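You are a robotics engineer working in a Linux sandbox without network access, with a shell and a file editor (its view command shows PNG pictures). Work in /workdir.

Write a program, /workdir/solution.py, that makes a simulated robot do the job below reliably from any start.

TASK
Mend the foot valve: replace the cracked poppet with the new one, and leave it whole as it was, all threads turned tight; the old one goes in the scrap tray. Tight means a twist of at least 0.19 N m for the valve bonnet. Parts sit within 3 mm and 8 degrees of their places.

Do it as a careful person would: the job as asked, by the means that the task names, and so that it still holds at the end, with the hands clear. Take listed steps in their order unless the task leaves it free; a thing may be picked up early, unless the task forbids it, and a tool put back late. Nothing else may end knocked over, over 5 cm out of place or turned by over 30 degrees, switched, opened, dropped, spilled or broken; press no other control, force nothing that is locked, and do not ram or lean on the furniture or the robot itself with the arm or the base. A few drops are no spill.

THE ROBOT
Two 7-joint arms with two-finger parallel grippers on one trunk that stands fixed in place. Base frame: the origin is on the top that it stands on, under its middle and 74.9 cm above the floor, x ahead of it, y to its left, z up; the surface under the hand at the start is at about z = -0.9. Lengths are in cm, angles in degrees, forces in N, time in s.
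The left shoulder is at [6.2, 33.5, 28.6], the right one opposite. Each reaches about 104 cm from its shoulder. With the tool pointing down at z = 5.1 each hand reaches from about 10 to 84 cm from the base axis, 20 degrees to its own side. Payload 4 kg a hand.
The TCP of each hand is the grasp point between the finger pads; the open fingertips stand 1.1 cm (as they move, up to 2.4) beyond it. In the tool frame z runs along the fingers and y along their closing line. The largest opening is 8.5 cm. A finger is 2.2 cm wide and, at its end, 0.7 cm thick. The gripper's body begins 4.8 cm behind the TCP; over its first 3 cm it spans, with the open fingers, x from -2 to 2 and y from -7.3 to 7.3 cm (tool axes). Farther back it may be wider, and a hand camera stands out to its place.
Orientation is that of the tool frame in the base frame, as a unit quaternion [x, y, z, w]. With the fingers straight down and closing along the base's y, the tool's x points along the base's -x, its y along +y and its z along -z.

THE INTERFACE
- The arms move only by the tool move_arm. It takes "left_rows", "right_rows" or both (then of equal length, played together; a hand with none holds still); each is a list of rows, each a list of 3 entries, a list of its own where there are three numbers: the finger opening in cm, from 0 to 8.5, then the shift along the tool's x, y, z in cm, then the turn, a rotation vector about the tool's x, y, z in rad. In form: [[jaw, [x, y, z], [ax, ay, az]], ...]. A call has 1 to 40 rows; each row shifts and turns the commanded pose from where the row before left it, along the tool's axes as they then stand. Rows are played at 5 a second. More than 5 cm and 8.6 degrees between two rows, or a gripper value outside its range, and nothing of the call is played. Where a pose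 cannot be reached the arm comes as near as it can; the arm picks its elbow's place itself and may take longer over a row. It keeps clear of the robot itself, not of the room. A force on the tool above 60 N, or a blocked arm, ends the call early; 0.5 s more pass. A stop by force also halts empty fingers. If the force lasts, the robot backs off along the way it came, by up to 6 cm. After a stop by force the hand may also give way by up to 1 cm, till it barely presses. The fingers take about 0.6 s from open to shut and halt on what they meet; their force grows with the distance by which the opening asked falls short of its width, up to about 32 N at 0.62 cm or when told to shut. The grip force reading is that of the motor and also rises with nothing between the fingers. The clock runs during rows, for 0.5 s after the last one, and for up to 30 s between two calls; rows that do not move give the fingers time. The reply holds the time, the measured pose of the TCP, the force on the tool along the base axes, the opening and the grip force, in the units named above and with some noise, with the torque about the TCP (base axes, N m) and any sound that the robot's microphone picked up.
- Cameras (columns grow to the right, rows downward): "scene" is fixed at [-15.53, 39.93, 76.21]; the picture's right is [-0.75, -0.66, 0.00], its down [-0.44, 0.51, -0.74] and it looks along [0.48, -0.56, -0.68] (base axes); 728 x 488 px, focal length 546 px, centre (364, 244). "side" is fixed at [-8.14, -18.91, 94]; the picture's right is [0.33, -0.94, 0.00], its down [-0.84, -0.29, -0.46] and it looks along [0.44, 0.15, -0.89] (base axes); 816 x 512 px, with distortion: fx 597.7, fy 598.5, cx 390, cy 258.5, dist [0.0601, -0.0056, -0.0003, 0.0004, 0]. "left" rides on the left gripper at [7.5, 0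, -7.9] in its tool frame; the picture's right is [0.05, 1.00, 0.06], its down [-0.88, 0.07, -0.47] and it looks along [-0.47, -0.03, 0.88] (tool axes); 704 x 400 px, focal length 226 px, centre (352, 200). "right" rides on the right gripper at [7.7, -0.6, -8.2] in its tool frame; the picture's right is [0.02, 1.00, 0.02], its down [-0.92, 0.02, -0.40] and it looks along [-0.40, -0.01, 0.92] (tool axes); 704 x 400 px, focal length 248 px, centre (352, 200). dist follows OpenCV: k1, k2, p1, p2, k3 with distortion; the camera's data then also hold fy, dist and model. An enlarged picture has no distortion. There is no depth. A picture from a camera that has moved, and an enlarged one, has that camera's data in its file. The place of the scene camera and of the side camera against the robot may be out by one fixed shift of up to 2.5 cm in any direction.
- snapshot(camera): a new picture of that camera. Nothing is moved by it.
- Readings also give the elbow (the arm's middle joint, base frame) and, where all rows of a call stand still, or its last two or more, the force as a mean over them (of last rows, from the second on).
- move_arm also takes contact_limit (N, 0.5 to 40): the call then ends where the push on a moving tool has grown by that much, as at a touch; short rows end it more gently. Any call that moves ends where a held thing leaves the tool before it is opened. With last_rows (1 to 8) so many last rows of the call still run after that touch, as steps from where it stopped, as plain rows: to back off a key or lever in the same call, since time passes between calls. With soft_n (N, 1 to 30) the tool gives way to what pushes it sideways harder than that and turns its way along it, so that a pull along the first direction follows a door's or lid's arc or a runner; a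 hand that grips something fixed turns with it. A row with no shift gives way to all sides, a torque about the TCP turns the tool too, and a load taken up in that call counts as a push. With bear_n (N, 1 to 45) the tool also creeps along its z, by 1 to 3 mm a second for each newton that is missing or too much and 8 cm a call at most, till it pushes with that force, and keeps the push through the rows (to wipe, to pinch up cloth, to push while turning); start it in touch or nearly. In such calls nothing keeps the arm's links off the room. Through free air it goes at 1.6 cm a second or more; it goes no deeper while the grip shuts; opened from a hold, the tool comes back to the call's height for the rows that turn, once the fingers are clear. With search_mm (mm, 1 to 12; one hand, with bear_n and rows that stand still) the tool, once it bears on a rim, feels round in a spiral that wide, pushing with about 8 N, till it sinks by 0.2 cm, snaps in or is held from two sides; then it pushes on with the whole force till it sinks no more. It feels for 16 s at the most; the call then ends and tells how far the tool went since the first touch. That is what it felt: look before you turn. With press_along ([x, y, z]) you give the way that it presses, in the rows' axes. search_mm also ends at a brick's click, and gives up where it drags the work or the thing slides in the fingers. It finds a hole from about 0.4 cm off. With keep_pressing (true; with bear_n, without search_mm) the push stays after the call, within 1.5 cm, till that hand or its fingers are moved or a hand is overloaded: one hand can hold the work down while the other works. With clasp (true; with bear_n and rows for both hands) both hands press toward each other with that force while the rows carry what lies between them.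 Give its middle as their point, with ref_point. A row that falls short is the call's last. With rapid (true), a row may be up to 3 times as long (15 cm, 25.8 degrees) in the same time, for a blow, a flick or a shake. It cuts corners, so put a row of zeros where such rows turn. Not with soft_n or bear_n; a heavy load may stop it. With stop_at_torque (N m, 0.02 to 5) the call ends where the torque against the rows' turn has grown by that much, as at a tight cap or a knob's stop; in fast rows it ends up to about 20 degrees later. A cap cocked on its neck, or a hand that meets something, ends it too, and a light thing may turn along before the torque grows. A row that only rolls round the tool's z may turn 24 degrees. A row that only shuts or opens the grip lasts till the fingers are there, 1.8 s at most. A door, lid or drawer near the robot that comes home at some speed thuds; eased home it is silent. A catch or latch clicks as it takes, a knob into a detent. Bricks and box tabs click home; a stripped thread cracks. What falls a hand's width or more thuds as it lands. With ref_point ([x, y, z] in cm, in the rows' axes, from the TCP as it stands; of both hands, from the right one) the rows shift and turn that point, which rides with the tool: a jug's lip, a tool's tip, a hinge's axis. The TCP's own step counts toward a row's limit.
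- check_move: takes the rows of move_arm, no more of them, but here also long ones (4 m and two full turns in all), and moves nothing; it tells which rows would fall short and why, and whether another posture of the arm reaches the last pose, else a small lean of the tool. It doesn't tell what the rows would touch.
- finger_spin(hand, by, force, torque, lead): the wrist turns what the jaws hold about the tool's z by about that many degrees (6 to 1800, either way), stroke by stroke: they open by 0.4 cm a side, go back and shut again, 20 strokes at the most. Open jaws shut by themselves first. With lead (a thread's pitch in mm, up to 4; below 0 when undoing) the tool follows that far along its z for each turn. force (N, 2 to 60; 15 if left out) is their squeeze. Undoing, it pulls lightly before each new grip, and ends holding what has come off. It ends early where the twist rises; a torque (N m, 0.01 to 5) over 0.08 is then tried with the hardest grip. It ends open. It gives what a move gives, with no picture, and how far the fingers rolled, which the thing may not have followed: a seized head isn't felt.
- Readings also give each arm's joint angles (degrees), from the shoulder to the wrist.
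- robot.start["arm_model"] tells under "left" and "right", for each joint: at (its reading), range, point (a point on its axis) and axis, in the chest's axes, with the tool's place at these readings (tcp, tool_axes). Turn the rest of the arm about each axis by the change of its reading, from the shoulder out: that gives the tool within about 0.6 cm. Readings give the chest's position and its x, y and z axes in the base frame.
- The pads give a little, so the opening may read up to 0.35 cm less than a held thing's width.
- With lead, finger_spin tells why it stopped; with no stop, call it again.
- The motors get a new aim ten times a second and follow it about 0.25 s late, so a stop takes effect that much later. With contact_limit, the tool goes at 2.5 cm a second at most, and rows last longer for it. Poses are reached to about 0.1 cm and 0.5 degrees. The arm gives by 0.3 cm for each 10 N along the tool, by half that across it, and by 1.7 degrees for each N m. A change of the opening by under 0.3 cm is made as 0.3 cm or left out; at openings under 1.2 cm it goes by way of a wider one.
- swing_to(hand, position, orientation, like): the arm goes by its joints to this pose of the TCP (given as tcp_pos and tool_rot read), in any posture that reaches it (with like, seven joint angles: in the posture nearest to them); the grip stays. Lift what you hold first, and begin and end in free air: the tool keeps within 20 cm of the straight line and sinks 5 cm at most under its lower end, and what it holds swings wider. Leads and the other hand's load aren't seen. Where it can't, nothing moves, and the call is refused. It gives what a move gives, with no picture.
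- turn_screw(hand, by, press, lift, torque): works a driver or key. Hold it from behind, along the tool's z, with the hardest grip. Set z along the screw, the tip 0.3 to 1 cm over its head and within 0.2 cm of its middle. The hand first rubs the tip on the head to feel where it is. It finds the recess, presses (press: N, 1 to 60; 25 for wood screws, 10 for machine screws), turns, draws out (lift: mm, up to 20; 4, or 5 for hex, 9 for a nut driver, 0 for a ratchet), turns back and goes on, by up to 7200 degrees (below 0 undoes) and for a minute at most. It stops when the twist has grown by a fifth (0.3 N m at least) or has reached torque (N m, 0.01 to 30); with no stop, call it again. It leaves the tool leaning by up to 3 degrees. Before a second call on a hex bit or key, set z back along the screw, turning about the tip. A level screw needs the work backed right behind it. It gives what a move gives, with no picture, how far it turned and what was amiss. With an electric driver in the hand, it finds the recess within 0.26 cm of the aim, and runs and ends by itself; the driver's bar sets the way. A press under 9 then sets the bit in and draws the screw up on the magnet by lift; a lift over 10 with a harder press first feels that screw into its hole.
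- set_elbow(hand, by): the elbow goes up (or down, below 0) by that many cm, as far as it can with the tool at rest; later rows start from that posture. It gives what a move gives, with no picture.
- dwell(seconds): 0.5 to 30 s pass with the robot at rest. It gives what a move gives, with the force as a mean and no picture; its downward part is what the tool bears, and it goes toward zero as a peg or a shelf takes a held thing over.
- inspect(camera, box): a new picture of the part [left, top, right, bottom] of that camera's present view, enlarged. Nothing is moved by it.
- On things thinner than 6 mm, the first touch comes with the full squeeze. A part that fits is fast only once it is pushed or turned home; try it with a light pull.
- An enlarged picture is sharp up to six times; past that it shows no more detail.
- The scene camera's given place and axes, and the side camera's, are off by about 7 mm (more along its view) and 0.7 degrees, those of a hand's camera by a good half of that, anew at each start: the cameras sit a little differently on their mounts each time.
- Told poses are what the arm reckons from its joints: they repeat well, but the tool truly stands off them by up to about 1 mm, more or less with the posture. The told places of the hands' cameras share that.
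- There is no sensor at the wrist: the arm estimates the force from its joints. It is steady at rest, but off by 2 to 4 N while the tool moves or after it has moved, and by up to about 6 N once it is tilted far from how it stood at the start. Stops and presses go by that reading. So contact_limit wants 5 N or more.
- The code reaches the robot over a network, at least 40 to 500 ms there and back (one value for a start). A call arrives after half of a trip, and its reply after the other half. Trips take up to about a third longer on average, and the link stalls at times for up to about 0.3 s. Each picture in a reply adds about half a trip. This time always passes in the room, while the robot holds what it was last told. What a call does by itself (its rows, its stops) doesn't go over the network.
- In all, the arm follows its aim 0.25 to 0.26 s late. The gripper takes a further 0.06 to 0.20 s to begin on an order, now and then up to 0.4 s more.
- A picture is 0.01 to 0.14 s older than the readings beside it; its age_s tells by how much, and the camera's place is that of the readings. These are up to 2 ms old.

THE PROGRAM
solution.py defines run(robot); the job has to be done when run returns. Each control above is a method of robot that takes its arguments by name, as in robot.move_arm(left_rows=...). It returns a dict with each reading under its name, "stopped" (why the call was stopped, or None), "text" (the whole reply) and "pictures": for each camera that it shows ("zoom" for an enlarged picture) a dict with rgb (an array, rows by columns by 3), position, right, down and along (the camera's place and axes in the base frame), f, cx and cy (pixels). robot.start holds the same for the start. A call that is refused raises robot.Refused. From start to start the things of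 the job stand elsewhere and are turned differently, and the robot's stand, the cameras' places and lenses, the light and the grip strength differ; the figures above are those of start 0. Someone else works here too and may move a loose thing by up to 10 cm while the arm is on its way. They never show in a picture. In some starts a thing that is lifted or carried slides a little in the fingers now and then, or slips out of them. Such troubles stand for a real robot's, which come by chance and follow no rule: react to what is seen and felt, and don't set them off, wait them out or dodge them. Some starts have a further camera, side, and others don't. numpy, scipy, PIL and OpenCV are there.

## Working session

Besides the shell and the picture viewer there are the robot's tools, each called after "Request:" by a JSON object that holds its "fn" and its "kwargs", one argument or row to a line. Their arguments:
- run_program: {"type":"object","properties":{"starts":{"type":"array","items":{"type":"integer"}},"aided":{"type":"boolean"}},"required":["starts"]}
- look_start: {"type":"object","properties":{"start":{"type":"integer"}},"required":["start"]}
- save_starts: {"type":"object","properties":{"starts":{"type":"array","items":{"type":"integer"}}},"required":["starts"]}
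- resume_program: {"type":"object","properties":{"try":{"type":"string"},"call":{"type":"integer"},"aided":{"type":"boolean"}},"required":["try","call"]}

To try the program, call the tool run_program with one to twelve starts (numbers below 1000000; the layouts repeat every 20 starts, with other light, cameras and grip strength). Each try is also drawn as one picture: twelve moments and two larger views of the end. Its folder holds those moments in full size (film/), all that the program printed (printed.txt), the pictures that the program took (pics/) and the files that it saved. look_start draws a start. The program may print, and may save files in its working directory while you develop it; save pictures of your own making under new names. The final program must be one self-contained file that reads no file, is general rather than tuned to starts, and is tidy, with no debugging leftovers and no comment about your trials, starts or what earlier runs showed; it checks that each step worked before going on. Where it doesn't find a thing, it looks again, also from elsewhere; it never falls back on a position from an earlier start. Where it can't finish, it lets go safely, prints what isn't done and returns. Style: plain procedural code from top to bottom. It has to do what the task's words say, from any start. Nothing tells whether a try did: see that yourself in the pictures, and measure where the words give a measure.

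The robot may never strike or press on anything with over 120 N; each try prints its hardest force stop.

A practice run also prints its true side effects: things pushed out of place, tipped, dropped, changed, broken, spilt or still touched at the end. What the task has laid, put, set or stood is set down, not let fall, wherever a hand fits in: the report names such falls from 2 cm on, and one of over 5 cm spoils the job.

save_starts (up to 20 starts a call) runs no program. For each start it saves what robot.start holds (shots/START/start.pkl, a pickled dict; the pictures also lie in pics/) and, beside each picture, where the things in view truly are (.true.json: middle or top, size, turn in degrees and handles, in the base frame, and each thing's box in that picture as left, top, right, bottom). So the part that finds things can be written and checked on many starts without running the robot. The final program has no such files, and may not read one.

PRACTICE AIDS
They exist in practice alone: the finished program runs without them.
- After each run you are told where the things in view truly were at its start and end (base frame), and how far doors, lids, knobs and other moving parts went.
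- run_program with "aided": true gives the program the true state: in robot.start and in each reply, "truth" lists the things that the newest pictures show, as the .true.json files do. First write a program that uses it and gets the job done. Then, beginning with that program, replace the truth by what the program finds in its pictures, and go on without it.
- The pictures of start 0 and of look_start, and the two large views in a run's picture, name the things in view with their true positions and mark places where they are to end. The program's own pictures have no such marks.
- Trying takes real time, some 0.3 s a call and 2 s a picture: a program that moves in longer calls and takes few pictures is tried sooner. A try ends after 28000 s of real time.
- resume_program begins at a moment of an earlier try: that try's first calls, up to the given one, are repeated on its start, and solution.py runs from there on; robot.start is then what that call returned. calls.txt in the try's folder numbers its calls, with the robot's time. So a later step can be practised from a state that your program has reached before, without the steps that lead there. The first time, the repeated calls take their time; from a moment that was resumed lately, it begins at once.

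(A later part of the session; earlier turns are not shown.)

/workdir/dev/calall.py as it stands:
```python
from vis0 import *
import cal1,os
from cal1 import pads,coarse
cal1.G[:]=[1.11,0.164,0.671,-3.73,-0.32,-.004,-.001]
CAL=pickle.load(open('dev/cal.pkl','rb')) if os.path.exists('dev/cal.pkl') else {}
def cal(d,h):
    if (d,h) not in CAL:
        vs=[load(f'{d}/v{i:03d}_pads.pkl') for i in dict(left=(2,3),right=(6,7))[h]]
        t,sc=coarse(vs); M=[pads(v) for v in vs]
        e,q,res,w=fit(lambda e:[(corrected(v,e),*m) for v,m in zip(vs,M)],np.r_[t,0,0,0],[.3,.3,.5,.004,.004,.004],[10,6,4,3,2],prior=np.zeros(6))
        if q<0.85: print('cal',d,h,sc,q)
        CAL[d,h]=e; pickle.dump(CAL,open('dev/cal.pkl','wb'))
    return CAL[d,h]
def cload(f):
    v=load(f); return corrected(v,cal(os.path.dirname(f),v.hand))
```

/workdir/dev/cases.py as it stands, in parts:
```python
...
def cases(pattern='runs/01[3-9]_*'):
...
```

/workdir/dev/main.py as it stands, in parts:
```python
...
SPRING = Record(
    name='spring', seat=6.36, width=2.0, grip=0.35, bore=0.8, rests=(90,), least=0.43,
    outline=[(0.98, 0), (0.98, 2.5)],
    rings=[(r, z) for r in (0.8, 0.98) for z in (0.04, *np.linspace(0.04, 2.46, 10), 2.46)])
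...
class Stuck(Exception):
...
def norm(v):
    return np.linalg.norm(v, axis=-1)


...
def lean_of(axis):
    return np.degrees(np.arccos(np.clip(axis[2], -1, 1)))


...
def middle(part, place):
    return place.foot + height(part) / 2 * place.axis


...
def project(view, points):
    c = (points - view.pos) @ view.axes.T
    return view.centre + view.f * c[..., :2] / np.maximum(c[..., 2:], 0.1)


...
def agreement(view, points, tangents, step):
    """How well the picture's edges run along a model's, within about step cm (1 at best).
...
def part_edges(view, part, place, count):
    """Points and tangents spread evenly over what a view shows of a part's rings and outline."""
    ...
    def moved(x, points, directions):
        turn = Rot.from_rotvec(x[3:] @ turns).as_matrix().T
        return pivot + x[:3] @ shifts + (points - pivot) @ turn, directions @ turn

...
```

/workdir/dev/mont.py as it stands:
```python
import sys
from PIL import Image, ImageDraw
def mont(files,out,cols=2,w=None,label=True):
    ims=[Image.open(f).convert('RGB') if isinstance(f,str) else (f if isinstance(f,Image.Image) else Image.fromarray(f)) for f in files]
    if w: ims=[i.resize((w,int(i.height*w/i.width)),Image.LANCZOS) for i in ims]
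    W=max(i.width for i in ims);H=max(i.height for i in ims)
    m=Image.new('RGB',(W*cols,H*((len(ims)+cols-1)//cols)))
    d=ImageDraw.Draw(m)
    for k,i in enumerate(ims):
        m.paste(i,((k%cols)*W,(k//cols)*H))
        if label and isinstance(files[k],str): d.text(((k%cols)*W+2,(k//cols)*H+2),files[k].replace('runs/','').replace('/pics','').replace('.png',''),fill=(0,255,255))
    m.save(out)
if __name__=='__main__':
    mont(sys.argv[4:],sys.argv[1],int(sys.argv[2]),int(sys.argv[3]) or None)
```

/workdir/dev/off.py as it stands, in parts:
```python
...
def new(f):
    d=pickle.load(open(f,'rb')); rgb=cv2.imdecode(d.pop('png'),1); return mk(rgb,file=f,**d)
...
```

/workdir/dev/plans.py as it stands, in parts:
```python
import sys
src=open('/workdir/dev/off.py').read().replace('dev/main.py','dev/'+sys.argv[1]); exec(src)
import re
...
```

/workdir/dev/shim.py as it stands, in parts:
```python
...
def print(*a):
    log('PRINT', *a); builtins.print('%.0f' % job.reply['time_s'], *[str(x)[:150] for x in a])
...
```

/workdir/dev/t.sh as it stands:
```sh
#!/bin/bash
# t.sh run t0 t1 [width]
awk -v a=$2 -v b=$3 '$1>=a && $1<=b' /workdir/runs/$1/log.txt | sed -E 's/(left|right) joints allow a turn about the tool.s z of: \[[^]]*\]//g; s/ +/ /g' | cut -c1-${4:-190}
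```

Request:
{"fn": "run_program", "kwargs": {
  "starts": [230,231,232,233,234,235,236,237,238,239,242,249],
  "aided": true
}}

```text
start 230: the program ran to its end; ended at 1718 s after 806 calls; force stops 0; side effects: none; picture: runs/026_start230/film.png
truly, at the start (base frame, cm): 
truly, at the end (base frame, cm): 
314 Trying again: the stem guide has slipped out of the fingers
361 Trying again: the spring has slipped out of the fingers
487 Trying again: the cracked poppet has slipped out of the fingers
702 Trying again: the left hand can't get round the spring
804 Trying again: the right hand can't get round the spring
903 Trying again: the left hand can't get round the spring
1000 Trying again: the right hand can't get round the spring
1102 Trying again: the right hand can't get round the spring
1208 Trying again: the right hand can't get round the spring
1312 Trying again: the right hand can't get round the spring
1416 Trying again: the right hand can't get round the spring
1718 OK

start 231: the program ran to its end; ended at 1008 s after 531 calls; force stops 0; side effects: fv cup on the floor; picture: runs/026_start231/film.png
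truly, at the start (base frame, cm): 
truly, at the end (base frame, cm): new poppet middle [33.4, -25.3, 2.7], turned -119.0 degrees; valve spring middle [27.2, 27.1, 0.2], turned -118.0 degrees; stem guide middle [13.4, 15.1, -0.2], turned -97.0 degrees; valve bonnet middle [16.5, 4.5, 4.2], turned 112.0 degrees; cracked poppet middle [25.3, -9.5, 6.3], turned -97.0 degrees; scrap tray top [28.9, 12.6, -0.5], turned -74.0 degrees; scrap tray middle [28.9, 12.6, 0.5], turned -74.0 degrees; suction hose coil middle [44.7, 56.5, 2.6], turned -120.0 degrees
438 Trying again: the spring has slipped out of the fingers
499 Trying again: the spacer has slipped out of the fingers
992 Trying again: the right hand finds no way
992 Trying again: the right hand finds no way
992 Trying again: the right hand finds no way
992 Trying again: the right hand finds no way
992 Trying again: the right hand finds no way
992 Trying again: the right hand finds no way
992 Trying again: the right hand finds no way
992 Trying again: the right hand finds no way
992 Trying again: the right hand finds no way
992 Trying again: the right hand finds no way
992 Trying again: the right hand finds no way
992 Trying again: the right hand finds no way
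992 STUCK spacer bench too many tries have failed

start 232: the program ran to its end; ended at 2433 s after 1545 calls; force stops 0; side effects: none; picture: runs/026_start232/film.png
truly, at the start (base frame, cm): new poppet middle [15.9, -5.2, 3.0], turned -90.0 degrees; valve bonnet middle [24.7, -7.8, 9.0], turned -89.0 degrees; scrap tray top [13.9, 12.2, -0.1], turned -70.0 degrees; leaflet middle [51.1, -11.3, 13.7], turned -101.0 degrees; poppet block middle [32.9, -17.0, 0.6], turned -104.0 degrees; scrap tray middle [13.9, 12.2, 0.9], turned -70.0 degrees; check valve carton middle [54.2, 34.5, 5.4], turned -84.0 degrees; float arm carton middle [60.4, -48.9, 5.4], turned -99.0 degrees
truly, at the end (base frame, cm): new poppet middle [24.7, -7.8, 6.4], turned -92.0 degrees; spring spacer middle [24.7, -7.8, 5.5], turned -92.0 degrees; valve spring middle [24.5, -7.9, 7.1], turned -96.0 degrees; stem guide middle [24.6, -7.9, 9.0], turned -98.0 degrees; valve bonnet middle [45.0, 18.4, 2.3], turned -66.0 degrees; cracked poppet middle [14.2, 12.1, 3.3], turned -87.0 degrees; scrap tray top [13.9, 12.2, -0.1], turned -70.0 degrees; suction hose coil middle [29.1, 59.9, 3.0], turned -117.0 degrees; coupling carton middle [30.8, -71.0, 5.4], turned -114.0 degrees; check valve carton middle [54.2, 34.5, 5.4], turned -84.0 degrees
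282 Trying again: the bonnet has slipped out of the fingers
329 Trying again: the stem guide has slipped out of the fingers
392 Trying again: the spring has slipped out of the fingers
514 Trying again: the cracked poppet has slipped out of the fingers
607 Trying again: the spacer has slipped out of the fingers
698 Trying again: the spring has slipped out of the fingers
759 Trying again: the left hand can't get round the spring
870 Trying again: the left hand can't get round the spring
1097 Trying again: the bonnet has slipped out of the fingers
1519 Trying again: the right hand finds no way
1971 Trying again: the right hand finds no way
2413 STUCK bonnet valve the bonnet can't be found

start 233: the program ran to its end; ended at 1327 s after 712 calls; force stops 0; side effects: none; picture: runs/026_start233/film.png
truly, at the start (base frame, cm): new poppet middle [10.4, 2.4, 3.4], turned 66.0 degrees; stem guide middle [19.5, 8.7, 9.6], turned -85.0 degrees; valve bonnet middle [19.5, 8.7, 9.6], turned -85.0 degrees; scrap tray top [22.2, 30.2, 0.3], turned -98.0 degrees; leaflet middle [49.2, 9.2, 13.4], turned -90.0 degrees; check valve carton middle [48.8, 48.1, 6.4], turned -111.0 degrees; poppet block middle [20.3, -7.6, 3.3], turned 89.0 degrees; scrap tray middle [22.2, 30.2, 1.4], turned -98.0 degrees
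truly, at the end (base frame, cm): new poppet middle [19.5, 8.8, 6.9], turned 59.0 degrees; stem guide middle [19.5, 8.8, 9.6], turned -47.0 degrees; valve bonnet middle [19.4, 8.7, 10.3], turned 142.0 degrees; cracked poppet middle [21.9, 30.0, 3.8], turned -90.0 degrees; scrap tray top [22.2, 30.2, 0.3], turned -98.0 degrees; coupling carton middle [33.2, -54.5, 6.4], turned -66.0 degrees; leaflet middle [52.9, 10.1, 13.4], turned -83.0 degrees; check valve carton middle [48.8, 48.1, 6.4], turned -111.0 degrees; scrap tray middle [22.2, 30.2, 1.4], turned -98.0 degrees; float arm carton middle [52.9, -31.7, 11.0], turned -122.0 degrees
252 Trying again: the bonnet has slipped out of the fingers
490 Trying again: the left hand finds no way
533 Trying again: the right hand finds no way
648 Trying again: the spacer has slipped out of the fingers
711 Trying again: the cracked poppet has slipped out of the fingers
783 Trying again: the new poppet has slipped out of the fingers
953 Trying again: the stem guide has slipped out of the fingers
1029 Trying again: the bonnet isn't where it was
1105 Trying again: the right hand can't set the bonnet down there
1129 Trying again: the right hand can't set the bonnet down there
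1197 Trying again: the bonnet isn't where it was
1254 Trying again: the bonnet has slipped out of the fingers
1326 OK

start 234: the program ran to its end; ended at 1675 s after 898 calls; force stops 0; side effects: none; picture: runs/026_start234/film.png
truly, at the start (base frame, cm): new poppet middle [12.4, -26.7, 2.7], turned -165.0 degrees; stem guide middle [25.4, -3.8, 8.9], turned -94.0 degrees; valve bonnet middle [25.4, -3.8, 8.9], turned -94.0 degrees; scrap tray top [27.6, 20.4, -0.3], turned -100.0 degrees; float arm carton middle [52.0, -38.6, 5.6], turned -76.0 degrees; leaflet middle [50.6, -2.2, 12.5], turned -89.0 degrees; poppet block middle [19.8, -18.5, 0.3], turned -75.0 degrees; scrap tray middle [27.6, 20.4, 0.8], turned -100.0 degrees
truly, at the end (base frame, cm): 
273 Trying again: the bonnet has slipped out of the fingers
339 Trying again: the stem guide has slipped out of the fingers
385 Trying again: the spring has slipped out of the fingers
468 Trying again: the cracked poppet has slipped out of the fingers
525 Trying again: the new poppet has slipped out of the fingers
603 Trying again: the left hand gets no grip on the new poppet
741 Trying again: the spacer isn't where it was
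830 Trying again: the spring has slipped out of the fingers
892 Trying again: the spring isn't where it was
959 Trying again: the spring isn't where it was
1024 Trying again: the spring isn't where it was
1105 Trying again: the spring isn't where it was
1186 Trying again: the spring isn't where it was
1249 Trying again: the spring isn't where it was
1312 Trying again: the spring isn't where it was
1370 Trying again: the spring isn't where it was
1448 Trying again: the spring isn't where it was
1529 Trying again: the spring isn't where it was
1592 Trying again: the spring isn't where it was
1675 Trying again: the spring isn't where it was
1675 STUCK spring valve too many tries have failed

start 235: the program ran to its end; ended at 1393 s after 746 calls; force stops 0; side effects: none; picture: runs/026_start235/film.png
truly, at the start (base frame, cm): new poppet middle [17.9, -6.3, 3.5], turned -144.0 degrees; stem guide middle [18.2, -13.2, 8.9], turned -84.0 degrees; valve bonnet middle [18.2, -13.2, 9.0], turned -84.0 degrees; scrap tray top [20.3, 10.9, -0.4], turned -90.0 degrees; float arm carton middle [47.8, -52.7, 9.7], turned -30.0 degrees; leaflet middle [49.5, -10.0, 13.4], turned -91.0 degrees; poppet block middle [22.9, -29.0, 0.3], turned -41.0 degrees; check valve carton middle [42.9, 27.5, 9.7], turned -83.0 degrees
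truly, at the end (base frame, cm): new poppet middle [18.2, -13.1, 6.2], turned -144.0 degrees; stem guide middle [18.2, -13.1, 8.9], turned -15.0 degrees; valve bonnet middle [18.2, -13.2, 9.5], turned -113.0 degrees; cracked poppet middle [21.0, 10.0, 3.1], turned -81.0 degrees; scrap tray top [20.3, 10.9, -0.4], turned -90.0 degrees; float arm carton middle [47.8, -52.7, 9.7], turned -30.0 degrees; check valve carton middle [42.9, 27.5, 9.7], turned -83.0 degrees; scrap tray middle [20.3, 10.9, 0.7], turned -90.0 degrees; coupling carton middle [30.1, -77.0, 8.1], turned 150.0 degrees; leaflet middle [49.5, -10.0, 13.4], turned -91.0 degrees; poppet block middle [22.9, -29.0, 0.3], turned -41.0 degrees
290 Trying again: the stem guide has slipped out of the fingers
357 Trying again: the spring has slipped out of the fingers
547 Trying again: the left hand can't get round the spring
602 Trying again: the right hand can't get round the spring
661 Trying again: the spring has slipped out of the fingers
753 Trying again: the right hand can't get round the spring
861 Trying again: the spring isn't where it was
1044 Trying again: the stem guide isn't where it was
1097 Trying again: the right hand gets no grip on the stem guide
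1156 Trying again: the right hand gets no grip on the stem guide
1214 Trying again: the stem guide isn't where it was
1392 OK

start 236: the program ran to its end; ended at 1015 s after 593 calls; force stops 0; side effects: none; picture: runs/026_start236/film.png
truly, at the start (base frame, cm): new poppet middle [9.1, -14.2, 3.4], turned 64.0 degrees; stem guide middle [17.7, -19.5, 9.6], turned -84.0 degrees; valve bonnet middle [17.7, -19.5, 9.6], turned -84.0 degrees; cracked poppet middle [17.7, -19.5, 6.9], turned -84.0 degrees; scrap tray top [19.7, 3.6, 0.3], turned -66.0 degrees; leaflet middle [41.8, -20.8, 12.8], turned -78.0 degrees; float arm carton middle [55.2, -51.0, 5.8], turned -76.0 degrees; poppet block middle [19.1, -43.8, 3.3], turned -84.0 degrees; check valve carton middle [48.4, 24.5, 10.7], turned -97.0 degrees
truly, at the end (base frame, cm): new poppet middle [17.6, -19.5, 6.9], turned 64.0 degrees; spring spacer middle [29.1, -20.5, 0.4], turned 22.0 degrees; valve spring middle [27.1, -25.5, 1.2], turned -92.0 degrees; stem guide middle [31.5, 13.5, 0.6], turned -85.0 degrees; valve bonnet middle [34.6, 28.9, 2.8], turned -91.0 degrees; cracked poppet middle [20.0, 3.9, 3.8], turned -85.0 degrees; scrap tray top [19.5, 3.3, 0.3], turned -67.0 degrees; check valve carton middle [48.4, 24.5, 10.7], turned -97.0 degrees; poppet block middle [19.1, -43.8, 3.3], turned -84.0 degrees; suction hose coil middle [26.8, 44.3, 3.5], turned -64.0 degrees; float arm carton middle [55.2, -51.0, 5.8], turned -76.0 degrees; leaflet middle [41.8, -20.8, 12.8], turned -78.0 degrees
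294 Trying again: the bonnet has slipped out of the fingers
510 Trying again: the spring has slipped out of the fingers
586 Trying again: the spacer has slipped out of the fingers
889 Trying again: the left hand finds no way
908 Trying again: the spacer isn't where it was
911 Trying again: the left hand finds no way
992 Trying again: the left hand finds no way
1005 Trying again: the left hand met something on its way down
1007 Trying again: the left hand finds no way
1015 STUCK spacer valve no hand can get at the spacer

start 237: the program ran to its end; ended at 1386 s after 782 calls; force stops 0; side effects: none; picture: runs/026_start237/film.png
truly, at the start (base frame, cm): 
truly, at the end (base frame, cm): 
262 Trying again: the bonnet has slipped out of the fingers
298 Trying again: the stem guide has slipped out of the fingers
359 Trying again: the spring has slipped out of the fingers
412 Trying again: the spacer has slipped out of the fingers
549 Trying again: the new poppet has slipped out of the fingers
621 Trying again: the spring has slipped out of the fingers
687 Trying again: the right hand finds no way
724 Trying again: the left hand gets no grip on the spring
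784 Trying again: the spring isn't where it was
848 Trying again: the spring isn't where it was
904 Trying again: the spring isn't where it was
989 Trying again: the spring isn't where it was
1078 Trying again: the right hand can't get round the spring
1134 Trying again: the spring isn't where it was
1215 Trying again: the spring isn't where it was
1280 Trying again: the spring isn't where it was
1297 Trying again: the spring isn't where it was
1386 Trying again: the spring isn't where it was
1386 STUCK spring valve too many tries have failed

start 238: the program ran to its end; ended at 869 s after 437 calls; force stops 0; side effects: none; picture: runs/026_start238/film.png
truly, at the start (base frame, cm): new poppet middle [11.2, -17.3, 2.7], turned 72.0 degrees; valve bonnet middle [26.4, -6.8, 8.6], turned -85.0 degrees; scrap tray top [20.0, 16.2, -0.3], turned -107.0 degrees; poppet block middle [37.4, -18.5, 0.4], turned -173.0 degrees; leaflet middle [57.4, -7.5, 13.4], turned -78.0 degrees; float arm carton middle [60.7, -42.9, 5.6], turned -82.0 degrees; check valve carton middle [50.2, 31.7, 5.6], turned 100.0 degrees; scrap tray middle [20.0, 16.2, 0.8], turned -107.0 degrees
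truly, at the end (base frame, cm): new poppet middle [26.4, -6.8, 6.0], turned 84.0 degrees; valve bonnet middle [26.4, -6.8, 9.3], turned 142.0 degrees; cracked poppet middle [17.5, 16.9, 1.0], turned -168.0 degrees; scrap tray top [19.9, 16.2, -0.3], turned -107.0 degrees; scrap tray middle [19.9, 16.2, 0.8], turned -107.0 degrees; coupling carton middle [44.3, -66.2, 8.7], turned 114.0 degrees; check valve carton middle [50.2, 31.7, 5.6], turned 100.0 degrees
301 Trying again: the bonnet has slipped out of the fingers
381 Trying again: the stem guide has slipped out of the fingers
478 Trying again: the spacer has slipped out of the fingers
537 Trying again: the cracked poppet has slipped out of the fingers
625 Trying again: the new poppet has slipped out of the fingers
868 OK

start 239: the program ran to its end; ended at 974 s after 505 calls; force stops 0; side effects: none; picture: runs/026_start239/film.png
truly, at the start (base frame, cm): new poppet middle [22.5, -15.1, 2.7], turned -39.0 degrees; stem guide middle [27.2, -3.5, 9.0], turned -85.0 degrees; valve bonnet middle [27.2, -3.5, 9.0], turned -85.0 degrees; scrap tray top [19.1, 14.2, -0.5], turned -72.0 degrees; scrap tray middle [19.1, 14.2, 0.7], turned -72.0 degrees; leaflet middle [62.7, -1.1, 13.3], turned -85.0 degrees; check valve carton middle [50.5, 42.0, 10.6], turned -133.0 degrees; poppet block middle [46.0, -16.2, 0.2], turned -53.0 degrees
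truly, at the end (base frame, cm): new poppet middle [27.2, -3.4, 6.2], turned -38.0 degrees; stem guide middle [27.2, -3.4, 9.0], turned -84.0 degrees; valve bonnet middle [27.2, -3.5, 9.6], turned 175.0 degrees; cracked poppet middle [18.6, 14.0, 3.1], turned -174.0 degrees; scrap tray top [19.1, 14.4, -0.5], turned -72.0 degrees; scrap tray middle [19.1, 14.4, 0.7], turned -72.0 degrees; coupling carton middle [37.8, -66.9, 5.1], turned -112.0 degrees
245 Trying again: the bonnet has slipped out of the fingers
381 Trying again: the cracked poppet has slipped out of the fingers
405 Trying again: the right hand gets no grip on the cracked poppet
590 Trying again: the spacer has slipped out of the fingers
662 Trying again: the right hand can't get round the spacer
717 Trying again: the left hand can't get round the spacer
809 Trying again: the spring has slipped out of the fingers
974 OK

start 242: the program ran to its end; ended at 941 s after 534 calls; force stops 0; side effects: none; picture: runs/026_start242/film.png
truly, at the start (base frame, cm): new poppet middle [19.4, 12.0, 4.0], turned 83.0 degrees; stem guide middle [22.9, 6.6, 9.4], turned -89.0 degrees; valve bonnet middle [22.9, 6.6, 9.4], turned -89.0 degrees; cracked poppet middle [22.9, 6.6, 6.7], turned -89.0 degrees; scrap tray top [18.6, 32.2, 0.1], turned -90.0 degrees; check valve carton middle [47.4, 42.6, 10.2], turned -147.0 degrees; leaflet middle [48.6, 0.6, 13.0], turned -89.0 degrees; poppet block middle [20.4, -13.1, 0.8], turned -88.0 degrees; suction hose coil middle [31.0, 67.8, 3.6], turned -54.0 degrees; scrap tray middle [18.6, 32.2, 1.2], turned -90.0 degrees
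truly, at the end (base frame, cm): new poppet middle [22.9, 6.7, 6.7], turned 74.0 degrees; stem guide middle [22.9, 6.7, 9.4], turned -109.0 degrees; valve bonnet middle [22.9, 6.6, 10.2], turned 128.0 degrees; cracked poppet middle [18.9, 31.0, 3.6], turned -81.0 degrees; scrap tray top [18.6, 32.2, 0.1], turned -90.0 degrees; check valve carton middle [47.4, 42.6, 10.2], turned -147.0 degrees; coupling carton middle [31.5, -57.8, 6.1], turned -48.0 degrees; leaflet middle [48.6, 0.6, 13.0], turned -89.0 degrees; scrap tray middle [18.6, 32.2, 1.2], turned -90.0 degrees; float arm carton middle [55.3, -34.2, 6.1], turned -84.0 degrees
299 Trying again: the stem guide has slipped out of the fingers
342 Trying again: the spring has slipped out of the fingers
386 Trying again: the spacer has slipped out of the fingers
465 Trying again: the cracked poppet has slipped out of the fingers
532 Trying again: the new poppet has slipped out of the fingers
628 Trying again: the spacer has slipped out of the fingers
868 Trying again: the bonnet has slipped out of the fingers
940 OK

start 249: the program ran to its end; ended at 1156 s after 573 calls; force stops 0; side effects: none; picture: runs/026_start249/film.png
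truly, at the start (base frame, cm): new poppet middle [23.9, -22.9, 2.9], turned -103.0 degrees; stem guide middle [15.2, -26.3, 9.1], turned -94.0 degrees; valve bonnet middle [15.2, -26.3, 9.1], turned -94.0 degrees; cracked poppet middle [15.2, -26.3, 6.4], turned -94.0 degrees; scrap tray top [20.2, -5.0, -0.2], turned -93.0 degrees; float arm carton middle [46.5, -67.8, 5.5], turned -104.0 degrees; poppet block middle [26.2, -37.9, 2.8], turned -80.0 degrees; check valve carton middle [49.4, 14.8, 5.5], turned -152.0 degrees; leaflet middle [46.3, -28.0, 13.0], turned -87.0 degrees
truly, at the end (base frame, cm): new poppet middle [15.2, -26.3, 6.4], turned -105.0 degrees; spring spacer middle [15.2, -26.3, 5.5], turned -35.0 degrees; valve spring middle [15.0, -26.3, 7.2], turned -15.0 degrees; stem guide middle [29.0, -17.8, 0.1], turned -169.0 degrees; valve bonnet middle [28.3, 12.2, 4.4], turned -173.0 degrees; cracked poppet middle [17.2, -8.9, 1.1], turned -3.0 degrees; scrap tray top [20.2, -5.1, -0.2], turned -92.0 degrees; suction hose coil middle [31.7, 34.3, 2.8], turned 31.0 degrees; poppet block middle [26.2, -37.9, 2.8], turned -80.0 degrees; leaflet middle [46.3, -28.0, 13.0], turned -87.0 degrees; float arm carton middle [46.5, -67.8, 5.5], turned -104.0 degrees
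375 Trying again: the spring has slipped out of the fingers
403 Trying again: the spring isn't where it was
537 Trying again: the cracked poppet has slipped out of the fingers
669 Trying again: the left hand gets no grip on the spacer
784 Trying again: the spring has slipped out of the fingers
959 Trying again: the left hand gets no grip on the stem guide
1153 STUCK stem guide valve the stem guide can't be found
```

```bash
cd /workdir; cat > dev/k.sh <<'EOF'
#!/bin/bash
# key lines: k.sh run t0 t1
/workdir/dev/t.sh $1 $2 $3 900 | grep -E "PRINT|best_hold|view, view\] [a-z]|locate|refine|> lower" | sed -E 's/ cpu [0-9.]+//; s/= best_fit \[view, view\] ([a-z ]+) \{[^}]*\}/2v/; s/= locate [a-z]+ [a-z ]+ \{[^}]*\} 1.20 -> (\{[^}]*\})?/loc/; s/hold\([^)]*\) \{cost/{cost/; s/foot=//g; s/axis=//g; s/= best_hold//; s/Trying again: //; s/ moved.*//' | grep -v " loc *$" | cut -c1-${4:-170}
EOF
chmod +x dev/k.sh; dev/k.sh 026_start234 830 1110; echo; dev/k.sh 026_start237 621 990
```

```text
 830.1 PRINT the spring has slipped out of the fingers
 854.0 = close_views -> [view, view] 
 854.0 2v -> {[28.01 -2. 2.48] [-0.75 -0.5 0.44] score=0.41} 
 854.0 = is_it [view, view] spring {[28.01 -2. 2.48] [-0.75 -0.5 0.44] score=0.41} -> False 
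 873.5 = close_views -> [view, view] 
 873.5 2v -> {[26.95 -1.21 2.16] [-0.49 -0.8 0.34] score=0.47} 
 873.5 = is_it [view, view] spring {[26.95 -1.21 2.16] [-0.49 -0.8 0.34] score=0.47} -> True 
 873.5  spring valve -> hold(left h-122 l20 s-50 tcp[25.88 -2.94 4.57] foot[-1.09 -0. -2.96]) strain 22.0
 891.8 refine spring 1 {[28. -1.64 2.19] [-0.5 -0.8 0.34] score=0.18}
 891.8 locNone 
 891.8 PRINT the spring isn't where it was
 901.5 = close_views -> [view, view] 
 901.5 2v -> {[24.24 -6.13 11.9 ] [-0.17 -0.4 0.9 ] score=0.34} 
 901.5 = is_it [view, view] spring {[24.24 -6.13 11.9 ] [-0.17 -0.4 0.9 ] score=0.34} -> False 
 913.7 = close_views -> [view, view] 
 913.7 2v -> {[24.63 -4.32 4.88] [ 0.47 -0.06 0.88] score=0.27} 
 913.7 = is_it [view, view] spring {[24.63 -4.32 4.88] [ 0.47 -0.06 0.88] score=0.27} -> False 
 940.0 = close_views -> [view, view] 
 940.0 2v -> {[26.97 -0.84 2.92] [-0.43 -0.81 0.39] score=0.47} 
 940.0 = is_it [view, view] spring {[26.97 -0.84 2.92] [-0.43 -0.81 0.39] score=0.47} -> True 
 940.0  spring valve -> hold(left h-118 l15 s-52 tcp[26.1 -2.48 5.44] foot[-1.15 -0. -2.91]) strain 17.8
 958.6 refine spring 1 {[27.57 -1.87 2.91] [-0.42 -0.82 0.39] score=0.17}
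 958.6 locNone 
 958.6 PRINT the spring isn't where it was
 968.2 = close_views -> [view, view] 
 968.2 2v -> {[24.33 -6.14 11.93] [-0.22 -0.38 0.9 ] score=0.35} 
 968.2 = is_it [view, view] spring {[24.33 -6.14 11.93] [-0.22 -0.38 0.9 ] score=0.35} -> False 
 980.3 = close_views -> [view, view] 
 980.3 2v -> {[27.01 -6.36 5.44] [-0.47 0.81 0.34] score=0.31} 
 980.3 = is_it [view, view] spring {[27.01 -6.36 5.44] [-0.47 0.81 0.34] score=0.31} -> False 
1006.5 = close_views -> [view, view] 
1006.5 2v -> {[28.23 -2.05 3.41] [-0.81 -0.46 0.36] score=0.43} 
1006.5 = is_it [view, view] spring {[28.23 -2.05 3.41] [-0.81 -0.46 0.36] score=0.43} -> True 
1006.5  spring valve -> hold(left h-150 l15 s-54 tcp[26.59 -2.99 5.88] foot[-1.19 0. -2.88]) strain 9.4
1024.1 refine spring 1 {[26.93 -2.03 3.45] [-0.81 -0.45 0.36] score=0.18}
1024.1 locNone 
1024.1 PRINT the spring isn't where it was
1033.7 = close_views -> [view, view] 
1033.7 2v -> {[23.54 -5.81 11.93] [-0.2 -0.33 0.92] score=0.35} 
1033.7 = is_it [view, view] spring {[23.54 -5.81 11.93] [-0.2 -0.33 0.92] score=0.35} -> False 
1045.5 = close_views -> [view, view] 
1045.5 2v -> {[26.55 -5.31 9.03] [ 0.41 -0.15 0.9 ] score=0.27} 
1045.5 = is_it [view, view] spring {[26.55 -5.31 9.03] [ 0.41 -0.15 0.9 ] score=0.27} -> False 
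1070.6 = close_views -> [view, view] 
1070.6 2v -> {[27.97 -1.97 2.68] [-0.79 -0.54 0.3 ] score=0.42} 
1070.6 = is_it [view, view] spring {[27.97 -1.97 2.68] [-0.79 -0.54 0.3 ] score=0.42} -> False 
1088.2 = close_views -> [view, view] 
1088.2 2v -> {[26.99 -0.87 2.82] [-0.44 -0.81 0.38] score=0.47} 
1088.2 = is_it [view, view] spring {[26.99 -0.87 2.82] [-0.44 -0.81 0.38] score=0.47} -> True 
1088.2  spring valve -> hold(left h-118 l15 s-52 tcp[26.1 -2.52 5.33] foot[-1.15 -0. -2.91]) strain 18.6
1105.3 refine spring 1 {[25.83 -1.09 2.83] [-0.45 -0.81 0.38] score=0.18}
1105.3 locNone 
1105.3 PRINT the spring isn't where it was

 621.3 PRINT the spring has slipped out of the fingers
 647.0 = close_views -> [view, view] 
 647.0 2v -> {[ 18.9 -13.34 0.1 ] [ 0.37 -0.93 0.02] score=0.42} 
 647.0 = is_it [view, view] spring {[ 18.9 -13.34 0.1 ] [ 0.37 -0.93 0.02] score=0.42} -> False 
 687.0 = close_views -> [view, view] 
 687.0 2v -> {[24.37 8.82 2.92] [-0.27 -0.87 0.41] score=0.48} 
 687.0 = is_it [view, view] spring {[24.37 8.82 2.92] [-0.27 -0.87 0.41] score=0.48} -> True 
 687.0  spring valve -> hold(right h73 l50 s-64 tcp[24.55 9.41 4.6 ] foot[-1.34 -0. -2.64]) strain 13.6
 687.0 PRINT the right hand finds no way
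 703.1  spring valve -> hold(left h-107 l-65 s49 tcp[24.63 9.66 4.23] foot[ 1.06 0. -2.97]) strain 9.5
 716.5 refine spring 1 {[23.86 6.87 3.94] [ 0.29 0.87 -0.41] score=0.49}
 723.8 PRINT the left hand gets no grip on the spring
 737.7 = close_views -> [view, view] 
 737.7 2v -> {[23.54 2.87 10.28] [-0.41 0.02 0.91] score=0.36} 
 737.7 = is_it [view, view] spring {[23.54 2.87 10.28] [-0.41 0.02 0.91] score=0.36} -> False 
 750.2 = close_views -> [view, view] 
 750.2 2v -> {[25.07 3.15 5.19] [-0.5 0.81 0.29] score=0.40} 
 750.2 = is_it [view, view] spring {[25.07 3.15 5.19] [-0.5 0.81 0.29] score=0.40} -> False 
 771.2 = close_views -> [view, view] 
 771.2 2v -> {[26.67 5.52 3. ] [-0.92 0.14 0.36] score=0.43} 
 771.2 = is_it [view, view] spring {[26.67 5.52 3. ] [-0.92 0.14 0.36] score=0.43} -> True 
 771.2  spring valve -> hold(left h171 l20 s-49 tcp[24.69 5.83 5.45] foot[-1.05 -0. -2.98]) strain 19.7
 783.8 refine spring 1 {[25.38 4.49 3.02] [-0.93 0.1 0.36] score=0.20}
 783.8 locNone 
 783.8 PRINT the spring isn't where it was
 793.8 = close_views -> [view, view] 
 793.8 2v -> {[21.62 4.03 11.58] [-0.34 -0.27 0.9 ] score=0.34} 
 793.8 = is_it [view, view] spring {[21.62 4.03 11.58] [-0.34 -0.27 0.9 ] score=0.34} -> False 
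 805.4 = close_views -> [view, view] 
 805.4 2v -> {[24.12 4.08 8.53] [ 0.4 -0.13 0.91] score=0.29} 
 805.4 = is_it [view, view] spring {[24.12 4.08 8.53] [ 0.4 -0.13 0.91] score=0.29} -> False 
 826.3 = close_views -> [view, view] 
 826.3 2v -> {[26.61 5.25 3.59] [-0.93 0.16 0.34] score=0.44} 
 826.3 = is_it [view, view] spring {[26.61 5.25 3.59] [-0.93 0.16 0.34] score=0.44} -> True 
 826.3  spring valve -> hold(right h-10 l-35 s35 tcp[24.31 5.64 5.78] foot[ 0.66 -0. -3.13]) strain 10.3
 847.5 refine spring 1 {[26.81 4.91 3.62] [-0.92 0.22 0.34] score=0.31}
 847.5 locNone 
 847.5 PRINT the spring isn't where it was
 856.4 = close_views -> [view, view] 
 856.4 2v -> {[26.56 5.47 12.07] [ 0.48 -0.03 0.88] score=0.34} 
 856.4 = is_it [view, view] spring {[26.56 5.47 12.07] [ 0.48 -0.03 0.88] score=0.34} -> False 
 867.8 = close_views -> [view, view] 
 867.8 2v -> {[24.92 8. 5.24] [-0.47 -0.81 0.35] score=0.28} 
 867.8 = is_it [view, view] spring {[24.92 8. 5.24] [-0.47 -0.81 0.35] score=0.28} -> False 
 892.6 = close_views -> [view, view] 
 892.6 2v -> {[26.6 5.22 3.58] [-0.92 0.17 0.35] score=0.44} 
 892.6 = is_it [view, view] spring {[26.6 5.22 3.58] [-0.92 0.17 0.35] score=0.44} -> True 
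 892.6  spring valve -> hold(left h169 l20 s-49 tcp[24.61 5.59 6.01] foot[-1.07 -0. -2.97]) strain 11.2
 904.3 refine spring 1 {[25.13 4.84 3.62] [-0.93 0.14 0.35] score=0.20}
 904.3 locNone 
 904.3 PRINT the spring isn't where it was
 913.8 = close_views -> [view, view] 
 913.8 2v -> {[21.42 3.98 11.75] [-0.28 -0.24 0.93] score=0.37} 
 913.8 = is_it [view, view] spring {[21.42 3.98 11.75] [-0.28 -0.24 0.93] score=0.37} -> False 
 925.0 = close_views -> [view, view] 
 925.0 2v -> {[24.1 5.43 4.7 ] [-0.38 -0.21 0.9 ] score=0.29} 
 925.0 = is_it [view, view] spring {[24.1 5.43 4.7 ] [-0.38 -0.21 0.9 ] score=0.29} -> False 
 951.4 = close_views -> [view, view] 
 951.4 2v -> {[15.68 2.37 -1.14] [ 0.52 -0.01 0.85] score=0.44} 
 951.4 = is_it [view, view] spring {[15.68 2.37 -1.14] [ 0.52 -0.01 0.85] score=0.44} -> True 
 951.4  spring valve -> hold(left h-1 l-10 s-42 tcp[15.97 2.37 2.05] foot[-0.84 0. -3.09]) strain 3.4
 965.1 refine spring 1 {[15.92 2.34 -1.13] [ 0.52 -0.01 0.85] score=0.48}
 980.7 > lower {cost=28.79 tcp=[33. 0. 2.02] turn=h0/l-42 place={[34.5 0. -0.88] [0. 0. 1.]}}
 989.4 refine spring 1 {[34.69 -0.22 -0.87] [0. 0. 1.] score=0.29}
 989.4 locNone 
 989.4 PRINT the spring isn't where it was
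```

```bash
cd /workdir && cat > /tmp/sp.py <<'EOF'
exec(open('/workdir/dev/off.py').read())
from cases import cases
C=[c for c in cases('runs/01[5-7]_*')+cases('runs/02[4-6]_*') if c['kind']=='2v' and c['part']=='spring' and c['score']>0.36]
print(len(C))
ims=[];seen=[]
for c in C:
    key=(c['run'],tuple(np.round(c['foot']/2)))
    if key in seen: continue
    seen.append(key)
    V=[new(f) for f in c['files']]; vars(job).update(V[0].state)
    pl=Record(foot=c['foot'],axis=c['axis']/norm(c['axis']))
    S=np.array([[agreement(v,part_edges(v,SPRING,pl,300)[0][None],part_edges(v,SPRING,pl,300)[1],st)[0] for st in (.07,.2,.4,.6)] for v in V])
    print(len(ims),c['run'][5:],int(c['t']),c['foot'],'%.0f'%lean_of(pl.axis),c['score'],S[:,0],S.mean(0)[1:],c['err'] and round(c['err'],1))
    row=[]
    for v in V:
        u=project(v,middle(SPRING,pl)); s=2.6*v.f/norm(middle(SPRING,pl)-v.pos)
        M=np.array([[75/s,0,75-u[0]*75/s],[0,75/s,75-u[1]*75/s]])
        row.append(cv2.warpAffine(cv2.GaussianBlur(v.rgb,(0,0),.6),M,(150,150)))
    im=np.hstack(row); cv2.putText(im,'%d %.2f'%(len(ims),c['score']),(2,14),0,.5,(0,255,0),1); ims.append(im)
while len(ims)%6: ims.append(ims[0]*0)
cv2.imwrite('/tmp/a.png',np.vstack([np.hstack(ims[i:i+6]) for i in range(0,len(ims),6)])[...,::-1])
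EOF
python /tmp/sp.py
```

```text
149
0 015_start108 418 [29.83 24.02 -0.94] 1 0.67 [0.65 0.68] [0.66 0.6  0.51] 0.1
1 016_start200 414 [ 22.11 -17.22  -1.03] 1 0.62 [0.65 0.6 ] [0.64 0.6  0.49] 0.1
2 016_start201 554 [25.86  3.17  4.17] 102 0.37 [0.41 0.32] [0.43 0.46 0.46] 11.5
3 016_start201 676 [16.73  6.69  0.48] 91 0.5 [0.52 0.48] [0.5  0.47 0.44] 0.3
4 016_start201 1243 [-1.36 18.77  0.49] 88 0.56 [0.55 0.54] [0.56 0.53 0.49] 0.2
5 016_start201 1436 [ 3.87 27.65  0.55] 81 0.57 [0.56 0.58] [0.59 0.56 0.45] 0.2
6 016_start204 467 [ 35.06 -29.17  -0.03] 91 0.53 [0.49 0.55] [0.54 0.5  0.46] 0.2
7 016_start204 867 [ 35.35 -19.76  -0.24] 96 0.47 [0.49 0.43] [0.48 0.45 0.43] 0.5
8 016_start204 1012 [ 36.09 -22.08   0.02] 91 0.5 [0.43 0.48] [0.49 0.46 0.43] 0.1
9 016_start205 502 [19.82 -5.22  0.68] 93 0.62 [0.62 0.62] [0.6  0.54 0.5 ] 0.1
10 016_start205 657 [21.96 -6.77  0.6 ] 93 0.52 [0.59 0.42] [0.52 0.49 0.47] 0.0
11 016_start206 404 [28.81 14.08  0.36] 98 0.52 [0.51 0.51] [0.54 0.51 0.48] 0.2
12 016_start207 382 [25.34  2.69  0.29] 1 0.51 [0.74 0.25] [0.51 0.47 0.42] 0.2
13 016_start208 405 [ 20.97 -27.01   0.16] 94 0.58 [0.56 0.56] [0.56 0.49 0.43] 0.1
14 016_start209 560 [ 35.17 -20.28   0.39] 88 0.61 [0.62 0.59] [0.63 0.61 0.6 ] 0.1
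15 017_start210 433 [14.89 12.89  0.67] 93 0.53 [0.5  0.54] [0.53 0.5  0.47] None
16 017_start212 380 [26.73 -1.27  0.46] 3 0.73 [0.74 0.7 ] [0.72 0.63 0.55] 0.2
17 017_start213 413 [32.5  21.63 -0.48] 1 0.59 [0.54 0.61] [0.63 0.61 0.51] None
18 017_start214 339 [25.34 -3.8   5.82] 1 0.65 [0.62 0.65] [0.6  0.51 0.44] None
19 017_start214 688 [18.91 -3.61 -0.79] 2 0.68 [0.73 0.62] [0.67 0.59 0.52] 0.1
20 017_start215 769 [ 17.84 -12.91   3.42] 107 0.39 [0.39 0.37] [0.43 0.45 0.45] None
21 017_start215 878 [38.38  6.51  3.33] 87 0.37 [0.4  0.34] [0.38 0.37 0.33] None
22 017_start215 1016 [40.96  6.49  3.06] 96 0.39 [0.41 0.36] [0.39 0.39 0.37] None
23 017_start215 1096 [25.93 -6.84 -0.29] 89 0.42 [0.41 0.43] [0.43 0.41 0.39] 0.5
24 017_start215 1347 [41.    6.47  2.9 ] 95 0.39 [0.41 0.35] [0.4  0.39 0.38] None
25 017_start215 1690 [41.88  6.44  1.82] 96 0.38 [0.43 0.34] [0.38 0.37 0.35] None
26 017_start215 1717 [38.43  6.52  2.58] 85 0.39 [0.43 0.33] [0.39 0.39 0.37] None
27 017_start215 1750 [24.79 -6.24 -0.56] 85 0.38 [0.32 0.42] [0.39 0.4  0.39] 1.5
28 017_start215 1869 [ 17.44 -12.75   2.42] 113 0.4 [0.33 0.47] [0.43 0.44 0.44] None
29 017_start215 1888 [ 19.41 -10.09   3.34] 74 0.42 [0.4  0.41] [0.45 0.47 0.48] None
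30 017_start215 2259 [18.97 -9.9   1.94] 74 0.43 [0.48 0.38] [0.45 0.47 0.48] None
31 017_start215 2304 [19.   -9.94  2.  ] 74 0.41 [0.45 0.35] [0.42 0.45 0.46] None
32 017_start215 3000 [ 20.9  -11.42   1.75] 66 0.4 [0.43 0.35] [0.44 0.47 0.48] None
33 017_start215 3893 [ 19.55 -15.74   2.05] 67 0.45 [0.46 0.45] [0.52 0.55 0.55] None
34 017_start216 483 [10.1  -4.89  0.86] 95 0.51 [0.51 0.52] [0.53 0.49 0.45] 0.3
35 017_start216 776 [29.96 11.94 -0.34] 4 0.37 [0.34 0.39] [0.47 0.43 0.39] None
36 017_start216 800 [25.97  5.69  0.97] 91 0.59 [0.59 0.56] [0.59 0.56 0.54] 0.1
37 017_start217 623 [ 1.34 11.26  0.34] 92 0.56 [0.57 0.54] [0.6  0.57 0.54] None
38 017_start218 401 [17.72  3.12 -0.76] 2 0.7 [0.73 0.63] [0.69 0.62 0.51] 0.2
39 017_start219 368 [19.35  1.71 -1.01] 2 0.69 [0.73 0.63] [0.71 0.67 0.54] 0.2
40 017_start229 427 [ 28.25 -18.76  -0.63] 1 0.66 [0.65 0.66] [0.64 0.58 0.52] 0.1
41 024_start310 868 [35.52  9.35 -0.46] 2 0.66 [0.72 0.58] [0.69 0.67 0.56] None
42 025_start330 682 [25.37 15.   -0.49] 3 0.64 [0.7  0.56] [0.65 0.62 0.51] None
43 026_start230 388 [22.44  5.57  2.36] 26 0.42 [0.2  0.62] [0.46 0.46 0.44] None
44 026_start230 414 [24.11 17.38  0.72] 91 0.53 [0.57 0.48] [0.56 0.54 0.51] None
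45 026_start230 775 [21.8  18.06  0.8 ] 92 0.54 [0.6  0.46] [0.53 0.5  0.47] None
46 026_start230 832 [24.75  3.    3.29] 67 0.37 [0.45 0.28] [0.42 0.45 0.46] None
47 026_start230 946 [24.39  2.47  3.73] 69 0.38 [0.44 0.32] [0.43 0.47 0.49] None
48 026_start231 470 [28.44 26.51  0.24] 92 0.57 [0.56 0.57] [0.56 0.51 0.47] None
49 026_start232 455 [ 14.68 -16.96   0.55] 88 0.59 [0.61 0.53] [0.6  0.56 0.53] 0.0
50 026_start232 740 [ 25.39 -10.77   2.35] 62 0.44 [0.47 0.41] [0.5  0.54 0.54] None
51 026_start232 814 [26.99 -6.89  3.08] 70 0.39 [0.42 0.37] [0.44 0.47 0.47] None
52 026_start232 841 [33.64  2.84  0.61] 93 0.51 [0.44 0.56] [0.53 0.52 0.5 ] 0.1
53 026_start234 410 [ 31.96 -15.45   0.15] 94 0.54 [0.49 0.56] [0.54 0.54 0.53] 0.3
54 026_start234 854 [28.01 -2.    2.48] 64 0.41 [0.45 0.36] [0.44 0.47 0.48] None
55 026_start234 873 [26.95 -1.21  2.16] 70 0.47 [0.49 0.44] [0.51 0.54 0.54] None
56 026_start234 940 [26.97 -0.84  2.92] 67 0.47 [0.46 0.46] [0.52 0.54 0.55] None
57 026_start234 1006 [28.23 -2.05  3.41] 69 0.43 [0.46 0.38] [0.48 0.5  0.51] None
58 026_start234 1294 [26.47 -0.79  3.24] 68 0.46 [0.48 0.45] [0.54 0.56 0.55] None
59 026_start234 1412 [28.64 -3.06  2.72] 69 0.41 [0.47 0.34] [0.46 0.48 0.49] None
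60 026_start235 388 [ 34.47 -17.71   0.02] 93 0.56 [0.57 0.54] [0.58 0.57 0.56] 0.4
61 026_start235 684 [ 27.15 -16.06  -1.26] 26 0.39 [0.47 0.29] [0.51 0.48 0.44] None
62 026_start235 735 [23.61 -8.17 -0.12] 91 0.56 [0.57 0.56] [0.6  0.58 0.56] 0.5
63 026_start235 806 [ 26.57 -16.84  -1.08] 32 0.45 [0.31 0.53] [0.57 0.54 0.48] None
64 026_start235 922 [ 23.67 -10.48  -0.02] 87 0.58 [0.56 0.55] [0.59 0.57 0.55] 0.3
65 026_start236 531 [ 17.75 -19.38   6.39] 3 0.61 [0.59 0.65] [0.61 0.53 0.47] None
66 026_start237 383 [ 22.72 -13.79  -0.36] 85 0.53 [0.54 0.51] [0.51 0.48 0.46] None
67 026_start237 647 [ 18.9  -13.34   0.1 ] 89 0.42 [0.53 0.3 ] [0.38 0.34 0.33] None
68 026_start237 687 [24.37  8.82  2.92] 66 0.48 [0.47 0.51] [0.54 0.55 0.55] None
69 026_start237 750 [25.07  3.15  5.19] 73 0.4 [0.39 0.41] [0.44 0.43 0.42] None
70 026_start237 771 [26.67  5.52  3.  ] 69 0.43 [0.47 0.38] [0.49 0.5  0.5 ] None
71 026_start237 913 [21.42  3.98 11.75] 22 0.37 [0.63 0.05] [0.39 0.4  0.36] None
72 026_start237 951 [15.68  2.37 -1.14] 31 0.44 [0.52 0.29] [0.53 0.52 0.49] None
73 026_start237 1088 [25.73  5.77  9.81] 24 0.37 [0.53 0.2 ] [0.41 0.41 0.41] None
74 026_start237 1123 [26.51  5.28  2.72] 65 0.47 [0.55 0.38] [0.5  0.51 0.51] None
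75 026_start237 1180 [34.51  0.21 -0.93] 11 0.4 [0.5  0.27] [0.52 0.48 0.41] None
76 026_start237 1198 [25.46  3.37  3.09] 69 0.46 [0.43 0.48] [0.51 0.52 0.52] None
77 026_start237 1346 [35.06  0.28 -0.61] 21 0.39 [0.42 0.29] [0.45 0.42 0.38] None
78 026_start239 842 [16.52 -1.33 -1.  ] 2 0.65 [0.63 0.64] [0.67 0.64 0.52] 0.2
79 026_start242 367 [26.09 27.29 -0.26] 0 0.64 [0.7  0.57] [0.65 0.61 0.5 ] 0.1
80 026_start249 388 [ 15.26 -26.25   7.77] 5 0.45 [0.14 0.75] [0.47 0.45 0.41] 1.8
81 026_start249 433 [ 15.42 -26.25   6.21] 2 0.62 [0.66 0.6 ] [0.65 0.61 0.55] 0.3
82 026_start249 808 [32.88  4.63  0.67] 93 0.56 [0.56 0.53] [0.55 0.51 0.47] 0.1
```

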